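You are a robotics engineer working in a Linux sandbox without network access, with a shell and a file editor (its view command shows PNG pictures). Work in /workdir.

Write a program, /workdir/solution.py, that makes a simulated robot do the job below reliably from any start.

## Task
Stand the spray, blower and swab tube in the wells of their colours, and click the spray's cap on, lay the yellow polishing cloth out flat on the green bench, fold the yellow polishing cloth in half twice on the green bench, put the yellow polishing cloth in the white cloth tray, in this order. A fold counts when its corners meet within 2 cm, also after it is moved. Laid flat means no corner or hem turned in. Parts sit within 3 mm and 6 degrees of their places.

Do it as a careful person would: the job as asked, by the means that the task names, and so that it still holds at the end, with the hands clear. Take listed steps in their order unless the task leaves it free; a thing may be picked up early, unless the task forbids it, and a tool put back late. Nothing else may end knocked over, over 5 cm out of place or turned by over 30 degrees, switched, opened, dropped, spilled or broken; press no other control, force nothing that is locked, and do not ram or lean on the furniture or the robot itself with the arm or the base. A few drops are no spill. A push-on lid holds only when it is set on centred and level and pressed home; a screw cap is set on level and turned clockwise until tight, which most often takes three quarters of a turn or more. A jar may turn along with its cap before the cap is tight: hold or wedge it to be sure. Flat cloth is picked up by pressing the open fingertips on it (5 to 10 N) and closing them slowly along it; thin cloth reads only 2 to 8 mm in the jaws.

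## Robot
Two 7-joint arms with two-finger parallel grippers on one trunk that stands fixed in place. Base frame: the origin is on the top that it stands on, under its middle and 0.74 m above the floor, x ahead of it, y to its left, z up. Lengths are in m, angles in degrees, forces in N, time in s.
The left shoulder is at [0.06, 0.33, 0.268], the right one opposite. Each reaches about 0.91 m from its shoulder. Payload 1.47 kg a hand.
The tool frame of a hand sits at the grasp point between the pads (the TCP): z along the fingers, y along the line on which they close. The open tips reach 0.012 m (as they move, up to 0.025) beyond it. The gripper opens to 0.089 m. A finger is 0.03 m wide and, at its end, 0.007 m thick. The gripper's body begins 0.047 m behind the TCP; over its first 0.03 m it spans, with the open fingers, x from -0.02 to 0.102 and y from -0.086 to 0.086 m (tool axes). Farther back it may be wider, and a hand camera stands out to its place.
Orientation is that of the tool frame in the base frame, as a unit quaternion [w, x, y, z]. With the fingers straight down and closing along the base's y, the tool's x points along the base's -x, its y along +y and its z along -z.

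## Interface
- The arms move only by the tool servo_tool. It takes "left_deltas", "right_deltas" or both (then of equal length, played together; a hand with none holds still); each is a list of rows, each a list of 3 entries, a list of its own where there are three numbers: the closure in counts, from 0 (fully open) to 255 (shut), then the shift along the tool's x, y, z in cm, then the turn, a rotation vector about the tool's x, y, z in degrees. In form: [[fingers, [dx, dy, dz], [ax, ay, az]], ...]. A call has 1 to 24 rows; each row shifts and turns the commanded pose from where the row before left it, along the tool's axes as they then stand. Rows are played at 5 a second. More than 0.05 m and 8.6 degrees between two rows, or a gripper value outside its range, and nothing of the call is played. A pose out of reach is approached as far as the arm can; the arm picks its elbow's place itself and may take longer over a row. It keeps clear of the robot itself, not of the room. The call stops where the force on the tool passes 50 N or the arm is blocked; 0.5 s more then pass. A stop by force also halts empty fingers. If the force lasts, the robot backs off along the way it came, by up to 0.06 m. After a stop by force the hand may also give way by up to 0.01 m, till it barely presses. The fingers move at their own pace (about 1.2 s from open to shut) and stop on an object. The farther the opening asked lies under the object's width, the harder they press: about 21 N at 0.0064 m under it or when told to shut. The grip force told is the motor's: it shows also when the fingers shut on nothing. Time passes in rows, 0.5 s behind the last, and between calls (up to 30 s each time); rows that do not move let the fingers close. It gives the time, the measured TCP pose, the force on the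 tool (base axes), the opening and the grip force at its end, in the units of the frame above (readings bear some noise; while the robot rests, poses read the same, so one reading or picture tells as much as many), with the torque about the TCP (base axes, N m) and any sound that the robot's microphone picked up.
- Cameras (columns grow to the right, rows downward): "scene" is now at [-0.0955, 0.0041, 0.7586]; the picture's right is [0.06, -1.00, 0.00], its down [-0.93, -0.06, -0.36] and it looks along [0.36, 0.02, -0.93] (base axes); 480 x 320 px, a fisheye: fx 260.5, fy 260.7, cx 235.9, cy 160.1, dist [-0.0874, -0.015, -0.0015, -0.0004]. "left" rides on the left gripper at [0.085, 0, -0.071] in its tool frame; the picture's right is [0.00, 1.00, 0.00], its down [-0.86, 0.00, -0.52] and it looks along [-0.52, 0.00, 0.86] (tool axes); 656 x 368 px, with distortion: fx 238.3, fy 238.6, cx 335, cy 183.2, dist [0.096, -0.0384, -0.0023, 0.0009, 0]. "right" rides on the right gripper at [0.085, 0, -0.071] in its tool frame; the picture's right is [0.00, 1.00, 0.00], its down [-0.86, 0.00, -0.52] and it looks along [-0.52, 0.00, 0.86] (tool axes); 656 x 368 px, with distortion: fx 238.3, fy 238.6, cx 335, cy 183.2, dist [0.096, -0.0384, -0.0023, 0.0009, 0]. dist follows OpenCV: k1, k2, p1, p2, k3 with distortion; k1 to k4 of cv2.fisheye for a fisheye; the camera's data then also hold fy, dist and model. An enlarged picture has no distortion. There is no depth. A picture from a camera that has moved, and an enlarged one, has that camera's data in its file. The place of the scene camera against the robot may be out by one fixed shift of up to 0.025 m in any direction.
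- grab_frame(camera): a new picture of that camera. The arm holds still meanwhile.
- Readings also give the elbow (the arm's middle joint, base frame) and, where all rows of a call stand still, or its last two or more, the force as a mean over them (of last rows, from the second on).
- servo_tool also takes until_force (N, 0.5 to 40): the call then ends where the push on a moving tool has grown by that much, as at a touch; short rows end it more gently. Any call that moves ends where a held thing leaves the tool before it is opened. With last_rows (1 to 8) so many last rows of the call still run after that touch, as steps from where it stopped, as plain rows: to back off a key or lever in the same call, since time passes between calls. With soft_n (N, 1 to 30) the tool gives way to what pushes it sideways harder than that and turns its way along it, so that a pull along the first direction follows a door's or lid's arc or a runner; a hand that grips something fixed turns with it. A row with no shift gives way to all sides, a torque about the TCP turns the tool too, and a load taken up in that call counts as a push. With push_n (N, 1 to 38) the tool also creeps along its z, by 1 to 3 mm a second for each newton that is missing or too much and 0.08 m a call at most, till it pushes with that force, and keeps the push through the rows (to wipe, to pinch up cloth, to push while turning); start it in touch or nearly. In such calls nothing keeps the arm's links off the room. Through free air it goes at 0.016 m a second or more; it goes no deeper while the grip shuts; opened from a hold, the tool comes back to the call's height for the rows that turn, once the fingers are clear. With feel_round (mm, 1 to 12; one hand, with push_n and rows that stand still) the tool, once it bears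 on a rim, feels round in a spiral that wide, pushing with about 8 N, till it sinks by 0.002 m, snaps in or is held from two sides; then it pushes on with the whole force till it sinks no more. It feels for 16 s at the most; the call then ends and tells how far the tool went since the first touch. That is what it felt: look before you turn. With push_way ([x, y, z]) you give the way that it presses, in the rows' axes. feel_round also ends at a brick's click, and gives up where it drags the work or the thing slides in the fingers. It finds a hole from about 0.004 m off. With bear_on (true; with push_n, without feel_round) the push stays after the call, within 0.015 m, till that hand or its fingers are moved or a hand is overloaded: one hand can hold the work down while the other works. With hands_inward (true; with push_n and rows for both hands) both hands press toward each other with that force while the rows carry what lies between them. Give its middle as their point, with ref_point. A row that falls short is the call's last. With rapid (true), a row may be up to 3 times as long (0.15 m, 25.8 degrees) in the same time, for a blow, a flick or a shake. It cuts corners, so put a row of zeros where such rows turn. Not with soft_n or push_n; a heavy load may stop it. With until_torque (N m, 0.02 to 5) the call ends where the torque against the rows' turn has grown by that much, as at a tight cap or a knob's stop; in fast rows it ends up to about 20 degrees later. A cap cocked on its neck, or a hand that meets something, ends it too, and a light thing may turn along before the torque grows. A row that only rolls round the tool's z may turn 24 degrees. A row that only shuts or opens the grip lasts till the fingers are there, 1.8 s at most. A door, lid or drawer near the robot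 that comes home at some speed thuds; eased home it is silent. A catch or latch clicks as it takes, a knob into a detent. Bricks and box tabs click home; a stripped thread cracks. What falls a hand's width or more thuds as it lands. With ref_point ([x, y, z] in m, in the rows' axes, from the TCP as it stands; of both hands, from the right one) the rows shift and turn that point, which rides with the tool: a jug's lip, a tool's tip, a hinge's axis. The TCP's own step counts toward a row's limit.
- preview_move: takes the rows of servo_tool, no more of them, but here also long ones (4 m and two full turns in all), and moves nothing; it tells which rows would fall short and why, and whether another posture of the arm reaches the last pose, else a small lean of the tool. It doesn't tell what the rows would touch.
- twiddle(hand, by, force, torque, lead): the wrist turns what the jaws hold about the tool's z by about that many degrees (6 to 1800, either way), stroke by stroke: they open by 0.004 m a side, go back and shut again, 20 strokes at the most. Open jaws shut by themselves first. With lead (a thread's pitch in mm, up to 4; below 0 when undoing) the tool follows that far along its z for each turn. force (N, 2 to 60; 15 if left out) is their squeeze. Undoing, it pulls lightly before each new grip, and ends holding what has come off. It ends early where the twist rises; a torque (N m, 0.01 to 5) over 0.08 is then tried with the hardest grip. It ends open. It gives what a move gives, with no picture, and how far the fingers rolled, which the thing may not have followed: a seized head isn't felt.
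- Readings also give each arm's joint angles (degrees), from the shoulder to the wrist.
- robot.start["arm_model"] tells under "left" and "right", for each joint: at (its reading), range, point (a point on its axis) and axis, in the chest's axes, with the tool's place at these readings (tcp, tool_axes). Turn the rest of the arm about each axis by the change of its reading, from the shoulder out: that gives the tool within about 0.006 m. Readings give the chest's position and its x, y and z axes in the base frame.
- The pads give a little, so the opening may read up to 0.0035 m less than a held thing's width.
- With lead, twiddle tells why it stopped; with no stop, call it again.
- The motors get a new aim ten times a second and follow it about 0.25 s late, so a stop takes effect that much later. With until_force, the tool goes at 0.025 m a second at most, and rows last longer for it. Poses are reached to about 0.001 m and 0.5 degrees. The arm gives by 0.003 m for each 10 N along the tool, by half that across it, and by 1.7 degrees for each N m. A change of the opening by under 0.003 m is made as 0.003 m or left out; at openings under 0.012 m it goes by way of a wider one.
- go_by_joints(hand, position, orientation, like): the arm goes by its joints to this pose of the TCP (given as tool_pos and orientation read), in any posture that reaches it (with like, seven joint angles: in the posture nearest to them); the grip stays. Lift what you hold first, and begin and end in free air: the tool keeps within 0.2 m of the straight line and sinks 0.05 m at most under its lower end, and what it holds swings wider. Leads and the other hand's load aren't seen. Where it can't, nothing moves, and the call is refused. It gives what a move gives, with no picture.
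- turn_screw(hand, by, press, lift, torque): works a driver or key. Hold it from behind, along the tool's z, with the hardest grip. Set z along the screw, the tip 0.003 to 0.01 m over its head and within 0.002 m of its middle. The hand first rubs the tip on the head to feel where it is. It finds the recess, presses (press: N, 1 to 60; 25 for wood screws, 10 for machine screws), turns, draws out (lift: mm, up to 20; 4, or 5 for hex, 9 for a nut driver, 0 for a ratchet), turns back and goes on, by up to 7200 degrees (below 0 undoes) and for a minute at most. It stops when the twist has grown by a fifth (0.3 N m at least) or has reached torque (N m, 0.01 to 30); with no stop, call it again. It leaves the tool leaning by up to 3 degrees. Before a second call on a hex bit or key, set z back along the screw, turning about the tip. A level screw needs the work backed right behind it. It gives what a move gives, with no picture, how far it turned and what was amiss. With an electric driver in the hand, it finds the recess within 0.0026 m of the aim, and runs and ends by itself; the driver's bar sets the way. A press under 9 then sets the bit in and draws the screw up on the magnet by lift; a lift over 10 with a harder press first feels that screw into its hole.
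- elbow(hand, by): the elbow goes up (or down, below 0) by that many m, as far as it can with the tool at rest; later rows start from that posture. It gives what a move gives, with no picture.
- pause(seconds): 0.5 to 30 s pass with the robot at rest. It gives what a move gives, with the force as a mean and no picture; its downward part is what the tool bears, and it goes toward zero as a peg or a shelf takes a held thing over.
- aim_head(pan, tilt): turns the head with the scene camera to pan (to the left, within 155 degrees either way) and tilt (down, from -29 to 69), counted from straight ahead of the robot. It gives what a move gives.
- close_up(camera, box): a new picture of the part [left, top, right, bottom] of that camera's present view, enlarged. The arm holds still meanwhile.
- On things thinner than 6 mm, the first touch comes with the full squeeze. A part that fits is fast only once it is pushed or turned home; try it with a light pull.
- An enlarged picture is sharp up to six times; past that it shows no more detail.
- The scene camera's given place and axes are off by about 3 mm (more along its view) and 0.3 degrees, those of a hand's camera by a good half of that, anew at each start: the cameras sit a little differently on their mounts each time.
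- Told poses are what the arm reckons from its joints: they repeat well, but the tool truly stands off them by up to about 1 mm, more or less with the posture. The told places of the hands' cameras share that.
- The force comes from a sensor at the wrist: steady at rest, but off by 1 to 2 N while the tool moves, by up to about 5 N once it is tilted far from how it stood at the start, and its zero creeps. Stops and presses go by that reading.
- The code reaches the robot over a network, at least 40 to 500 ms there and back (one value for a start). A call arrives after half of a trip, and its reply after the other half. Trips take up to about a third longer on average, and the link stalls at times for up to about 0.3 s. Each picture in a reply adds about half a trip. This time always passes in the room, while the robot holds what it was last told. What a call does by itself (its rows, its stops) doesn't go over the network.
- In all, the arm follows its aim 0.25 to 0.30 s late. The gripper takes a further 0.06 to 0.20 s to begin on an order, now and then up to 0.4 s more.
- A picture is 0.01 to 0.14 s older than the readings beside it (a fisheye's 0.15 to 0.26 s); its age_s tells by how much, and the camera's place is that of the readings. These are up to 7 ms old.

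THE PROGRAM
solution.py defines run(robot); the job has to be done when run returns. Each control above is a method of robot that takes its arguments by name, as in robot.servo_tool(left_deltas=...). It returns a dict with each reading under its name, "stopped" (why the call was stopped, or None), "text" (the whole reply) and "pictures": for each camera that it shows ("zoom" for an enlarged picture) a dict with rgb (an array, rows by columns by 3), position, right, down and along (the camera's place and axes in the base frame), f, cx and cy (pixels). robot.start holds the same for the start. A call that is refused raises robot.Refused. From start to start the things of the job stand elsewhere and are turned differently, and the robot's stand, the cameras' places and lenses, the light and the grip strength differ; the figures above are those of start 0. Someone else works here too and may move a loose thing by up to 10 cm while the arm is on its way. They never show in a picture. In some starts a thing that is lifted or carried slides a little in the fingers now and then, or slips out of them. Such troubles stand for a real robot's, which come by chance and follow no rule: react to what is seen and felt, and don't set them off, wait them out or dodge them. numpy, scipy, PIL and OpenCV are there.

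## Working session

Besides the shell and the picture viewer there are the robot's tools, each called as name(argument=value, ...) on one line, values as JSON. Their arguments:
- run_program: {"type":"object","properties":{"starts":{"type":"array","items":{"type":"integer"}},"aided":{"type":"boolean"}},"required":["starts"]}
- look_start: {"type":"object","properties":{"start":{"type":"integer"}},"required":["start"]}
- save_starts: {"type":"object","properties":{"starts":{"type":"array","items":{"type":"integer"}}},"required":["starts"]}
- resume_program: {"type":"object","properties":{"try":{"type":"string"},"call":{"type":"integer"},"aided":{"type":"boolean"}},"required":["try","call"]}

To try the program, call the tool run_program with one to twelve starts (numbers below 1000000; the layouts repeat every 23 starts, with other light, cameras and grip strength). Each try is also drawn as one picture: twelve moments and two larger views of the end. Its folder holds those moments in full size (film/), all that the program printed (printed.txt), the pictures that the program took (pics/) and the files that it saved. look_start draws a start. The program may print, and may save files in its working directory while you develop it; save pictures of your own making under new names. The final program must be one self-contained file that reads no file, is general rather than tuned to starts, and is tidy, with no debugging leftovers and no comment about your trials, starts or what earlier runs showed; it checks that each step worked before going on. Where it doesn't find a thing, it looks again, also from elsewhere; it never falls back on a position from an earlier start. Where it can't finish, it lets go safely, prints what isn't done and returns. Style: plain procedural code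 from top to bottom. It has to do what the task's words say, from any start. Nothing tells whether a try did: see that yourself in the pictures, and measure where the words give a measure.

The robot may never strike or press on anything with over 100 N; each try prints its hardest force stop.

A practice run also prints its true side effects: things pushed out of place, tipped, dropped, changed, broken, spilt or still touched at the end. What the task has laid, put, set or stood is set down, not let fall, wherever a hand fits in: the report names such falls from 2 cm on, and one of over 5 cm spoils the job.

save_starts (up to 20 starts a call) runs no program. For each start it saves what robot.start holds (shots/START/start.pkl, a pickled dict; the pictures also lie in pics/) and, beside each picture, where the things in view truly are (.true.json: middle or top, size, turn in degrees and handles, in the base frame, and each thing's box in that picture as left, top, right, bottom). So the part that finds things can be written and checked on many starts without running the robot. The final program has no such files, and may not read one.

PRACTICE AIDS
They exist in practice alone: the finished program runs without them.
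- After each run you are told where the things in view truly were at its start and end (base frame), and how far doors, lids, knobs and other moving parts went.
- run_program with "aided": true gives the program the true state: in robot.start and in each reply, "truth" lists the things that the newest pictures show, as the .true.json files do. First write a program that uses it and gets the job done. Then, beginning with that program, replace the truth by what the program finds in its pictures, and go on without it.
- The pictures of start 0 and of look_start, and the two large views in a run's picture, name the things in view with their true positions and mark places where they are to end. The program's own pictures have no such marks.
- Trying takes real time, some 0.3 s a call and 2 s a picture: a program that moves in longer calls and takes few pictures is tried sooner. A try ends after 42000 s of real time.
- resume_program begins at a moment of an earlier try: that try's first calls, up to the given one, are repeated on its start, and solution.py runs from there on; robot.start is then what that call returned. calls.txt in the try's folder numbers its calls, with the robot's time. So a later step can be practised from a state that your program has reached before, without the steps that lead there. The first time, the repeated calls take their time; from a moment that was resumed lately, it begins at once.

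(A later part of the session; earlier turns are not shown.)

run_program(starts=[13,22,20], aided=true)

```text
start 13: the program crashed; ended at 43 s after 26 calls; force stops 0; side effects: none; picture: runs/085_start13/film.png
truly, at the start (base frame, m): cleaner spray middle [0.143, -0.244, 0.055], turned 142.0 degrees; dust blower middle [0.244, -0.405, 0.063], turned -87.0 degrees; swab tube middle [0.5, -0.373, 0.045], turned -116.0 degrees; spray cap middle [0.353, -0.387, 0.015], turned -30.0 degrees; yellow polishing cloth middle [0.266, 0.172, 0.018], its own corners [[0.313, 0.148, 0.001], [0.369, 0.2, 0.018], [0.167, 0.227, 0.002], [0.212, 0.079, 0.001]], 22% lying open; green bench top [0.21, 0.0, 0.0], turned 90.0 degrees; white cloth tray top [0.43, -0.22, 0.004], turned 90.0 degrees; white cloth tray middle [0.43, -0.22, 0.013], turned 90.0 degrees
truly, at the end (base frame, m): cleaner spray middle [0.24, -0.25, 0.06], turned 142.0 degrees; dust blower middle [0.244, -0.405, 0.063], turned -87.0 degrees; swab tube middle [0.5, -0.373, 0.045], turned -116.0 degrees; spray cap middle [0.353, -0.387, 0.015], turned -30.0 degrees; yellow polishing cloth middle [0.266, 0.172, 0.018], its own corners [[0.313, 0.148, 0.001], [0.369, 0.2, 0.018], [0.167, 0.227, 0.002], [0.212, 0.079, 0.001]], 22% lying open; green bench top [0.21, 0.0, 0.0], turned 90.0 degrees; white cloth tray top [0.43, -0.22, 0.004], turned 90.0 degrees; white cloth tray middle [0.43, -0.22, 0.013], turned 90.0 degrees; red test lead middle [0.258, 0.61, 0.003]; yellow test lead middle [0.258, 0.726, 0.003]
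Traceback (most recent call last):
  File "solution.py", line 1987, in run
    plan=choose_transfer('cap'); hand=plan['hand']
  File "solution.py", line 1832, in wrapper
    r=_f(*a,**k); log(_n,short(a),'->',short(r)); return r
  File "solution.py", line 825, in choose_transfer
    raise Trouble(f"there is no room to grip the {name}")
<run_path>.Trouble: there is no room to grip the cap

start 22: the program crashed; ended at 107 s after 59 calls; force stops 0; side effects: pl spray is still touched; picture: runs/085_start22/film.png
truly, at the start (base frame, m): cleaner spray middle [0.569, -0.364, 0.055], turned 28.0 degrees; dust blower middle [0.422, -0.403, 0.063], turned 28.0 degrees; swab tube middle [0.178, -0.277, 0.045], turned 138.0 degrees; spray cap middle [0.501, -0.374, 0.015], turned -35.0 degrees; yellow polishing cloth middle [0.297, 0.14, 0.019], its own corners [[0.353, 0.09, 0.001], [0.406, 0.147, 0.013], [0.221, 0.222, 0.001], [0.261, 0.034, 0.001]], 22% lying open; green bench top [0.21, 0.0, 0.0], turned 90.0 degrees; white cloth tray top [0.43, -0.22, 0.004], turned 90.0 degrees; white cloth tray middle [0.43, -0.22, 0.013], turned 90.0 degrees
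truly, at the end (base frame, m): cleaner spray middle [0.243, -0.252, 0.061], turned 25.0 degrees; dust blower middle [0.422, -0.403, 0.063], turned 28.0 degrees; swab tube middle [0.178, -0.277, 0.045], turned 138.0 degrees; spray cap middle [0.405, -0.004, 0.014], turned -49.0 degrees; yellow polishing cloth middle [0.297, 0.14, 0.019], its own corners [[0.353, 0.09, 0.001], [0.406, 0.147, 0.013], [0.221, 0.222, 0.001], [0.261, 0.034, 0.001]], 22% lying open; green bench top [0.21, 0.0, 0.0], turned 90.0 degrees; white cloth tray top [0.43, -0.22, 0.004], turned 90.0 degrees; white cloth tray middle [0.43, -0.22, 0.013], turned 90.0 degrees
Traceback (most recent call last):
  File "solution.py", line 1989, in run
    if transfer('cap',plan,False):
       ~~~~~~~~^^^^^^^^^^^^^^^^^^
  File "solution.py", line 1832, in wrapper
    r=_f(*a,**k); log(_n,short(a),'->',short(r)); return r
  File "solution.py", line 938, in transfer
    hand, grip = plan["hand"], pick_up(name, plan)
                               ~~~~~~~^^^^^^^^^^^^
  File "solution.py", line 861, in pick_up
    move({hand: way[2]}, step=0.02)
    ~~~~^^^^^^^^^^^^^^^^^^^^^^^^^^^
  File "solution.py", line 234, in move
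    raise Trouble(f"a move fell short ({stopped or 'out of reach'})")
<run_path>.Trouble: a move fell short (stopped in row 3 (right hand): the arm was blocked (forearm on something outside); the commanded pose is now the measured one)

start 20: the program crashed; ended at 39 s after 27 calls; force stops 0; side effects: none; picture: runs/085_start20/film.png
truly, at the start (base frame, m): cleaner spray middle [0.547, -0.374, 0.055], turned -164.0 degrees; dust blower middle [0.441, -0.376, 0.063], turned 76.0 degrees; swab tube middle [0.255, -0.393, 0.045], turned 48.0 degrees; spray cap middle [0.327, -0.358, 0.015], turned 37.0 degrees; yellow polishing cloth middle [0.281, 0.141, 0.017], its own corners [[0.354, 0.095, 0.001], [0.394, 0.166, 0.008], [0.2, 0.198, 0.001], [0.253, 0.033, 0.001]], 25% lying open; green bench top [0.21, 0.0, 0.0], turned 90.0 degrees; white cloth tray top [0.43, -0.22, 0.004], turned 90.0 degrees; white cloth tray middle [0.43, -0.22, 0.013], turned 90.0 degrees
truly, at the end (base frame, m): cleaner spray middle [0.241, -0.25, 0.06], turned -160.0 degrees; dust blower middle [0.441, -0.376, 0.063], turned 76.0 degrees; swab tube middle [0.255, -0.393, 0.045], turned 48.0 degrees; spray cap middle [0.327, -0.358, 0.015], turned 37.0 degrees; yellow polishing cloth middle [0.281, 0.141, 0.017], its own corners [[0.354, 0.095, 0.001], [0.394, 0.166, 0.008], [0.2, 0.198, 0.001], [0.253, 0.033, 0.001]], 25% lying open; green bench top [0.21, 0.0, 0.0], turned 90.0 degrees; white cloth tray top [0.43, -0.22, 0.004], turned 90.0 degrees; white cloth tray middle [0.43, -0.22, 0.013], turned 90.0 degrees
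Traceback (most recent call last):
  File "solution.py", line 1987, in run
    plan=choose_transfer('cap'); hand=plan['hand']
  File "solution.py", line 1832, in wrapper
    r=_f(*a,**k); log(_n,short(a),'->',short(r)); return r
  File "solution.py", line 825, in choose_transfer
    raise Trouble(f"there is no room to grip the {name}")
<run_path>.Trouble: there is no room to grip the cap
```

```bash
cd /workdir; wc -l src/*.py; ls runs | tail -10
```

```text
  250 src/a_core.py
  171 src/b_vision.py
  256 src/c_bench.py
  312 src/d_items.py
  498 src/e_cloth.py
  241 src/f_fold.py
   62 src/z_main.py
 1790 total
082_start33
082_start41
083_start21
084_start20
084_start21
084_start25
084_start41
085_start13
085_start20
085_start22
```

```bash
cd /workdir; cat src/a_core.py src/b_vision.py
```

```text
"""Racks a spray, a blower and a swab tube, caps the spray, then spreads, folds and stows a cloth.

Lengths are in m and angles in degrees. A pose is a pair (position, rotation matrix) in the base frame.
"""
import itertools

import cv2
import numpy as np
from scipy import ndimage, optimize
from scipy.spatial.transform import Rotation

HANDS = ("left", "right")
SIDE = {"left": 1, "right": -1}
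UP = np.array([0.0, 0.0, 1.0])
OPEN = 0.0888
FINGER_REACH = 0.0245  # from the TCP to the tips of nearly shut fingers
WALL_X = -0.19
TRAVEL_Z = 0.23        # at this height a hand passes over everything on the bench

state = {}             # the robot, its last readings and what is known of the bench


class Trouble(Exception):
    """A step did not work."""


# ---------------------------------------------------------------- geometry

def vec(*values):
    return np.array(values, float)


def norm(v):
    return np.sqrt(np.square(v).sum(-1))


def unit(v):
    return v / max((v @ v) ** 0.5, 1e-9)


def cross(a, b):
    return vec(a[1] * b[2] - a[2] * b[1], a[2] * b[0] - a[0] * b[2], a[0] * b[1] - a[1] * b[0])


def at_height(point, z):
    return vec(point[0], point[1], z)


def heading(yaw):
    return vec(np.cos(np.radians(yaw)), np.sin(np.radians(yaw)), 0)


def yaw_of(v):
    return np.degrees(np.arctan2(v[1], v[0]))


def wrap(angle):
    return (angle + 180) % 360 - 180


def turn(axis, angle):
    return cv2.Rodrigues(np.radians(angle) * np.asarray(axis, float))[0]


def angle_about(axis, a, b):
    return np.degrees(np.arctan2(cross(a, b) @ axis, a @ b))


def downward(yaw, tilt=0):
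    """Fingers down, the camera on the side of yaw; tilt leans the fingers toward that side."""
    return turn(UP, yaw) @ np.diag([1.0, -1.0, -1.0]) @ turn([0, 1, 0], tilt)


def shifted(pose, shift):
    return pose[0] + shift, pose[1]


def between(a, b, share):
    spin = Rotation.from_matrix(a[1].T @ b[1]).as_rotvec()
    return a[0] + (b[0] - a[0]) * share, a[1] @ cv2.Rodrigues(spin * share)[0]


def turn_between(a, b):
    return np.degrees(np.arccos(np.clip((np.trace(a[1].T @ b[1]) - 1) / 2, -1, 1)))


# ---------------------------------------------------------------- reach and clearance

def shoulder(hand):
    return vec(0.06, 0.33 * SIDE[hand], 0.268)


def posture(hand, pose):
    """Joint angles, elbow and wrist of an easy elbow-up posture for a pose, or None if there is none."""
    upper, fore = 0.2977, 0.3512
    along = pose[1][:, 2]
    knuckle = pose[0] - 0.247 * along - shoulder(hand)
    offset = unit(cross(along, cross(UP, knuckle)))
    for _ in range(12):
        wrist = knuckle - 0.076 * offset
        out, span = unit(at_height(wrist, 0)), min(max(norm(wrist), 0.1), 0.645)
        lean = np.arctan2(wrist @ out, wrist[2]) - np.arccos((upper**2 + span**2 - fore**2) / (2 * upper * span))
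        elbow = upper * (out * np.sin(lean) + UP * np.cos(lean))
        slope = np.arctan2((wrist - elbow) @ out, (wrist - elbow)[2]) + np.radians(12.75)
        forearm = out * np.sin(slope) + UP * np.cos(slope)
        wanted = unit(forearm - (forearm @ along) * along)
        wanted *= np.sign(wanted @ cross(along, cross(UP, out)))
        miss, offset = norm(wanted - offset), unit(offset + 1.5 * wanted)
        if miss < 0.01:
            break
    hinge, mirror, j2 = cross(offset, along), -SIDE[hand], np.degrees(lean) - 10.16
    joints = vec(mirror * yaw_of(out), j2, 0, (np.degrees(slope) - j2) % 360,
                 mirror * angle_about(forearm, cross(UP, out), hinge), angle_about(hinge, forearm, along),
                 mirror * angle_about(along, offset, pose[1][:, 0]))
    easy = (miss < 0.05 and span < 0.635 and abs(joints[0]) < 125 and joints[3] < 177 and abs(joints[4]) < 75
            and -85 < joints[5] < 165 and abs(joints[6]) < 166 and shoulder(hand)[0] + elbow[0] > WALL_X + 0.135)
    return (joints, shoulder(hand) + elbow, shoulder(hand) + wrist) if easy else None


def finger_reach(width):
    """From the TCP to the fingertips, which move in arcs."""
    return np.interp(width, (0, 0.022, 0.044, 0.067, OPEN), (FINGER_REACH, 0.0253, 0.0238, 0.0196, 0.0123))


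def hand_spheres(pose, width):
    """Spheres (x, y, z, radius) that cover a hand with this opening."""
    tip = min(finger_reach(width), FINGER_REACH)
    spheres = [(0.091, 0, -0.083, 0.023), (0.055, 0, -0.11, 0.012), (-0.045, 0, -0.1, 0.025),
               (0, 0, -0.072, 0.026), (0, 0, -0.17, 0.042), (0, 0, -0.225, 0.048)]
    for s in (-1, 1):
        spheres += [(0, s * 0.027, -0.072, 0.026), (0, s * 0.017, -0.115, 0.037),
                    (0, s * (0.042 + 0.34 * width), -0.056, 0.016), (0, s * (width / 2 + 0.008), -0.025, 0.015)]
        spheres += [(x, s * (width / 2 + 0.005), z, 0.007) for x in (-0.009, 0.009) for z in (tip - 0.006, 0)]
    spheres = np.array(spheres)
    return np.c_[pose[0] + spheres[:, :3] @ pose[1].T, spheres[:, 3]]


def gap_to_posts(spheres, posts):
    """The least gap between spheres and upright cylinders (x, y, radius, top)."""
    posts = np.array(posts, float).reshape(-1, 4)
    aside = norm(spheres[:, None, :2] - posts[:, :2]) - posts[:, 2]
    above = spheres[:, None, 2] - posts[:, 3]
    gaps = np.hypot(np.maximum(aside, 0), np.maximum(above, 0)) - spheres[:, None, 3]
    return gaps.min(initial=1.0)


def robot_posts():
    return [(0, 0, 0.05, 1.0)] + [(*shoulder(hand)[:2], 0.065, 0.36) for hand in HANDS]


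def backed_off(pose, distance):
    return shifted(pose, -distance * pose[1][:, 2])


def raised(pose, z):
    return at_height(pose[0], max(z, pose[0][2])), pose[1]


def unfolded(hand, pose, radius=0.3):
    """A pose shifted outward till the wrist is this far from the shoulder, lest the elbow swing back to the wall."""
    wrist = at_height(backed_off(pose, 0.247)[0] - shoulder(hand), 0)
    return shifted(pose, max(radius - norm(wrist), 0) * unit(wrist))


def approach(hand, pose):
    """The poses from travel height down to a pose."""
    return [unfolded(hand, raised(backed_off(pose, 0.1), TRAVEL_Z)), shifted(backed_off(pose, 0.045), 0.03 * UP),
            backed_off(pose, 0.025), pose]


# ---------------------------------------------------------------- moving

def command(name, **arguments):
    robot = state["robot"]
    try:
        reply = getattr(robot, name)(**arguments)
    except robot.Refused as refusal:
        raise Trouble(f"{name} was refused: {refusal}")
    if "left_tool_pos" in reply:
        take_readings(reply)
    state["heard"] += str(reply.get("heard") or "")
    return reply


def take_readings(reply):
    state["readings"] = reply
    for hand in HANDS:
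        w, x, y, z = reading(hand, "orientation")
        state["pose"][hand] = vec(*reading(hand, "tool_pos")), Rotation.from_quat([x, y, z, w]).as_matrix()


def reading(hand, name):
    return state["readings"][f"{hand}_{name}"]


def pose_of(hand):
    return state["pose"][hand]


def play(paths, openings=None, **options):
    """Sends the hands through lists of poses and of openings, one row each. Returns why they stopped early, or None."""
    rows = {}
    for hand, path in paths.items():
        widths = [state["opening"][hand]] * len(path) if openings is None else openings
        state["opening"][hand] = widths[-1]
        rows[hand] = [[int(round(255 * (1 - width / OPEN))), (100 * a[1].T @ (b[0] - a[0])).tolist(),
                       Rotation.from_matrix(a[1].T @ b[1]).as_rotvec(degrees=True).round(6).tolist()]
                      for width, a, b in zip(widths, [pose_of(hand)] + path, path)]
    for first in range(0, len(path), 24):
        part = {f"{hand}_deltas": rows[hand][first:first + 24] for hand in rows}
        stopped = command("servo_tool", **part, **options)["stopped"]
        if stopped:
            return stopped
    return None


def glide(*waypoints, step=0.04, **options):
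    """Moves straight through waypoints ({hand: pose}). Returns why it stopped early, or None."""
    last = {hand: pose_of(hand) for hand in waypoints[0]}
    paths = {hand: [] for hand in last}
    for goal in waypoints:
        count = 1 + int(max(max(norm(goal[hand][0] - last[hand][0]) / step,
                                turn_between(last[hand], goal[hand]) / 8) for hand in goal))
        for hand in goal:
            paths[hand] += [between(last[hand], goal[hand], (k + 1) / count) for k in range(count)]
        last = goal
    return play(paths, **options)


def move(*waypoints, step=0.04):
    """Moves straight through waypoints and makes sure that the hands arrived."""
    stopped = glide(*waypoints, step=step)
    if stopped or any(norm(pose_of(hand)[0] - pose[0]) > 0.012 for hand, pose in waypoints[-1].items()):
        raise Trouble(f"a move fell short ({stopped or 'out of reach'})")


def set_opening(hands, width):
    play({hand: [pose_of(hand)] for hand in hands}, [width])


def swing(hand, pose):
    """Takes an empty hand by its joints through free air, into an easy posture."""
    x, y, z, w = Rotation.from_matrix(pose[1]).as_quat().tolist()
    easy = posture(hand, pose)
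    if easy is None:
        raise Trouble("a pose is out of easy reach")
    stopped = command("go_by_joints", hand=hand, position=pose[0].tolist(), orientation=[w, x, y, z],
                      like=easy[0].tolist())["stopped"]
    if stopped:
        raise Trouble(f"a move fell short ({stopped})")


# ---------------------------------------------------------------- seeing

def project(picture, points):
    """Pixel places of points in the base frame."""
    seen = (np.asarray(points) - picture["position"]) @ picture["axes"].T
    depth = np.maximum(seen[..., 2], 1e-3)
    x, y = seen[..., 0] / depth, seen[..., 1] / depth
    k1, k2, p1, p2, k3 = picture["dist"]
    r2 = np.minimum(x * x + y * y, 3)
    scale = 1 + r2 * (k1 + r2 * (k2 + r2 * k3))
    x, y = x * scale + 2 * p1 * x * y + p2 * (r2 + 2 * x * x), y * scale + 2 * p2 * x * y + p1 * (r2 + 2 * y * y)
    return np.stack([picture["cx"] + picture["f"] * x, picture["cy"] + picture["fy"] * y], -1)


def point_under(picture, pixel, z):
    """The point at height z that a pixel shows."""
    lens = vec([picture["f"], 0, picture["cx"]], [0, picture["fy"], picture["cy"]], [0, 0, 1])
    ray = np.append(cv2.undistortPoints(vec([pixel]), lens, vec(*picture["dist"])).ravel(), 1) @ picture["axes"]
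    return picture["position"] + ray * (z - picture["position"][2]) / min(ray[2], -1e-3)


def ramp(values, low, high):
    return np.clip((values - low) / (high - low), 0, 1)


def develop(hand, shot):
    """Adds the corrected camera place and a map of each colour, judged against the bench's green.

    The camera's place is steadier than the tool's readings, so the hand's pose is taken from it."""
    picture = {"fy": shot["f"], "dist": np.zeros(5), **shot, "blurred": {},
               "axes": np.array([shot["right"], shot["down"], shot["along"]])}
    position, axes = pose_of(hand)
    mount = state["mount"].setdefault(hand, dict(
        picture, position=(shot["position"] - position) @ axes, axes=picture["axes"] @ axes, shift=np.zeros(3)))
    axes = Rotation.from_matrix(picture["axes"].T @ mount["axes"]).as_matrix()
    state["pose"][hand] = shot["position"] - axes @ mount["position"], axes
    picture["position"] = shot["position"] + axes @ mount["shift"]
    picture["smooth"] = cv2.GaussianBlur(np.float32(shot["rgb"]), (0, 0), 0.8)
    r, g, b = cv2.split(picture["smooth"] + 4)
    warm, cold = np.log(r / g), np.log(b / g)
    greenish = (warm > -0.7) & (warm < -0.12) & (cold > -0.35) & (cold < 0.1) & (cold > warm)
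    if greenish.mean() > 0.12 or hand not in state["bench_colour"]:
        state["bench_colour"][hand] = [np.median(channel[greenish]) for channel in (warm, cold, g)]
    bench_warm, bench_cold, bench_light = state["bench_colour"][hand]
    warm, cold, light = warm - bench_warm, cold - bench_cold, g / bench_light
    blue = cold - 0.5 * warm
    picture["light"] = light
    picture["colour"] = {
        "red": ramp(warm + np.minimum(cold, 0), 0.4, 0.9),
        "green": ramp(np.minimum(-warm, -cold), 0.04, 0.24),
        "blue": ramp(blue, 0.08, 0.28),
        "navy": ramp(blue, 0.2, 0.5),
        "pale": ramp(blue, 0.15, 0.28) * ramp(-blue, -0.55, -0.42) * ramp(light, 0.7, 0.9),
        "yellow": ramp(np.minimum(-cold, 2 * warm), 0.15, 0.75),
        "white": ramp(warm, 0.04, 0.16) * ramp(-np.abs(blue), -0.3, -0.2) * ramp(light, 0.8, 1.1),
        "bench": ramp(-np.maximum(np.abs(warm), 2 * np.abs(cold)), -0.22, -0.14) * ramp(light, 0.3, 0.5),
        "dark": ramp(-light, -0.85, -0.4)}
    return picture


def photograph(hand):
    return develop(hand, command("grab_frame", camera=hand)["pictures"][hand])


def close_up(hand, points, margin=12):
    """An enlarged picture of these points, taken by a hand's camera."""
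    position, axes = pose_of(hand)
    mount = state["mount"][hand]
    pixels = project(dict(mount, position=position + axes @ mount["position"], axes=mount["axes"] @ axes.T),
                     np.reshape(points, (-1, 3)))
    size = vec(*mount["rgb"].shape[1::-1])
    half = size / 2 * np.clip(((np.ptp(pixels, axis=0) + 2 * margin) / size).max(), 0.25, 1)
    middle = np.clip((pixels.min(0) + pixels.max(0)) / 2, half, size - half)
    box = [int(edge) for edge in (*(middle - half), *(middle + half))]
    return develop(hand, command("close_up", camera=hand, box=box)["pictures"]["zoom"])


def sample(image, pixels):
    pixels = np.float32(pixels)
    return cv2.remap(image, pixels.reshape(-1, pixels.shape[-2], 2), None, cv2.INTER_LINEAR)


def in_view(picture, points):
    pixels = project(picture, points)
    return np.all((pixels > 2) & (pixels < vec(*picture["rgb"].shape[1::-1]) - 4), -1)


def bench_grid(cell):
    """The points of a map of the bench's top; rows run along x, columns along y."""
    x, y = np.mgrid[WALL_X:0.8:cell, -0.7:0.7:cell]
    return np.stack([x, y, 0 * x], -1)


def outline(picture, points, count=96):
    """Spots along the outline of a convex body in a picture, their outward normals, and its length."""
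    hull = cv2.convexHull(np.float32(project(picture, points)))[:, 0]
    edges = np.roll(hull, -1, 0) - hull
    ends = np.cumsum(norm(edges) + 1e-6)
    marks = (np.arange(count) + 0.5) / count * ends[-1]
    index = np.searchsorted(ends, marks)
    ways = edges[index] / (norm(edges[index])[:, None] + 1e-6)
    return hull[index] + edges[index] - ways * (ends[index] - marks)[:, None], ways[:, ::-1] * [1, -1], ends[-1]


def contrast(picture, parts, gap, crisp=False):
    """How much of the outlines of coloured parts (colour, points) lies on that colour's border: 0 to 1.

    With crisp, a spot counts most where it lies on the very middle of the picture's edge."""
    total = length = 0
    for colour, points in parts:
        if (colour, gap) not in picture["blurred"]:
            picture["blurred"][colour, gap] = cv2.GaussianBlur(picture["colour"][colour], (0, 0), gap / 2)
        spots, outward, size = outline(picture, points)
        inside, outside = sample(picture["blurred"][colour, gap], [spots - gap * outward, spots + gap * outward])
        worth = inside - outside
        if crisp:
            a, b, c, d = sample(picture["smooth"], [spots + k * outward for k in (-3.5, -0.8, 0.8, 3.5)])
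            worth = np.maximum(worth, 0) * norm(b - c) / (norm(a - d) + 12)
        total, length = total + worth.mean() * size, length + size
    return total / length


def fit(picture, model, guess, reach):
    """Adjusts the parameters of model(parameters), starting about reach around a guess.

    Returns the score and the parameters."""
    best, reach = np.array(guess, float), np.array(reach)
    pixels = reach[0] * picture["f"] / norm(model(best)[0][1].mean(0) - picture["position"])
    for gap, crisp in ((np.clip(round(pixels), 2, 16), False), (np.clip(round(pixels / 3), 2, 5), False), (3, True)):
        steps = reach * (0.7 if crisp else gap) / pixels
        best = best + steps * optimize.minimize(
            lambda v: -contrast(picture, model(best + v * steps), gap, crisp), np.zeros(len(best)),
            method="Nelder-Mead", options=dict(initial_simplex=np.eye(len(best) + 1, len(best), -1),
                                               xatol=0.06, fatol=1, maxfev=150)).x
    return contrast(picture, model(best), 2), best


def blobs(picture, colour, least=12):
    """The middles of the largest patches of a colour."""
    patches = cv2.morphologyEx(np.uint8(picture["colour"][colour] > 0.5), cv2.MORPH_OPEN, np.ones((3, 3)))
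    _, _, stats, middles = cv2.connectedComponentsWithStats(patches)
    areas = stats[1:, cv2.CC_STAT_AREA]
    return [middles[1 + k] for k in np.argsort(-areas)[:6] if areas[k] >= least]


def blank(picture, parts):
    """A copy of a picture without the colours of these parts."""
    colours = dict(picture["colour"])
    for colour, points in parts:
        cover = np.ones_like(colours[colour])
        cv2.fillConvexPoly(cover, cv2.convexHull(np.int32(np.clip(project(picture, points), -5000, 5000))), 0)
        for name in ("blue", "navy", "pale") if colour in ("blue", "navy") else (colour,):
            colours[name] = colours[name] * cv2.erode(cover, np.ones((5, 5)))
    return dict(picture, colour=colours, blurred={})


def fingertips(pose):
    corners = [itertools.product((-0.0138, 0.0162), (s * 0.0444, s * 0.0514), (-0.007, 0.0103)) for s in (-1, 1)]
    return [("dark", pose[0] + vec(*box) @ pose[1].T) for box in corners]


def calibrate_camera(hand):
    """Finds how a hand's camera truly sits, from where it sees the open fingertips."""
    photograph(hand)
    picture = close_up(hand, [points for _, points in fingertips(pose_of(hand))])
    pose = pose_of(hand)
    score, shift = fit(picture, lambda v: fingertips(shifted(pose, -pose[1] @ v)), np.zeros(3), [0.002] * 3)
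    if score > 0.25 and norm(shift) < 0.008:
        state["mount"][hand]["shift"] += shift
```

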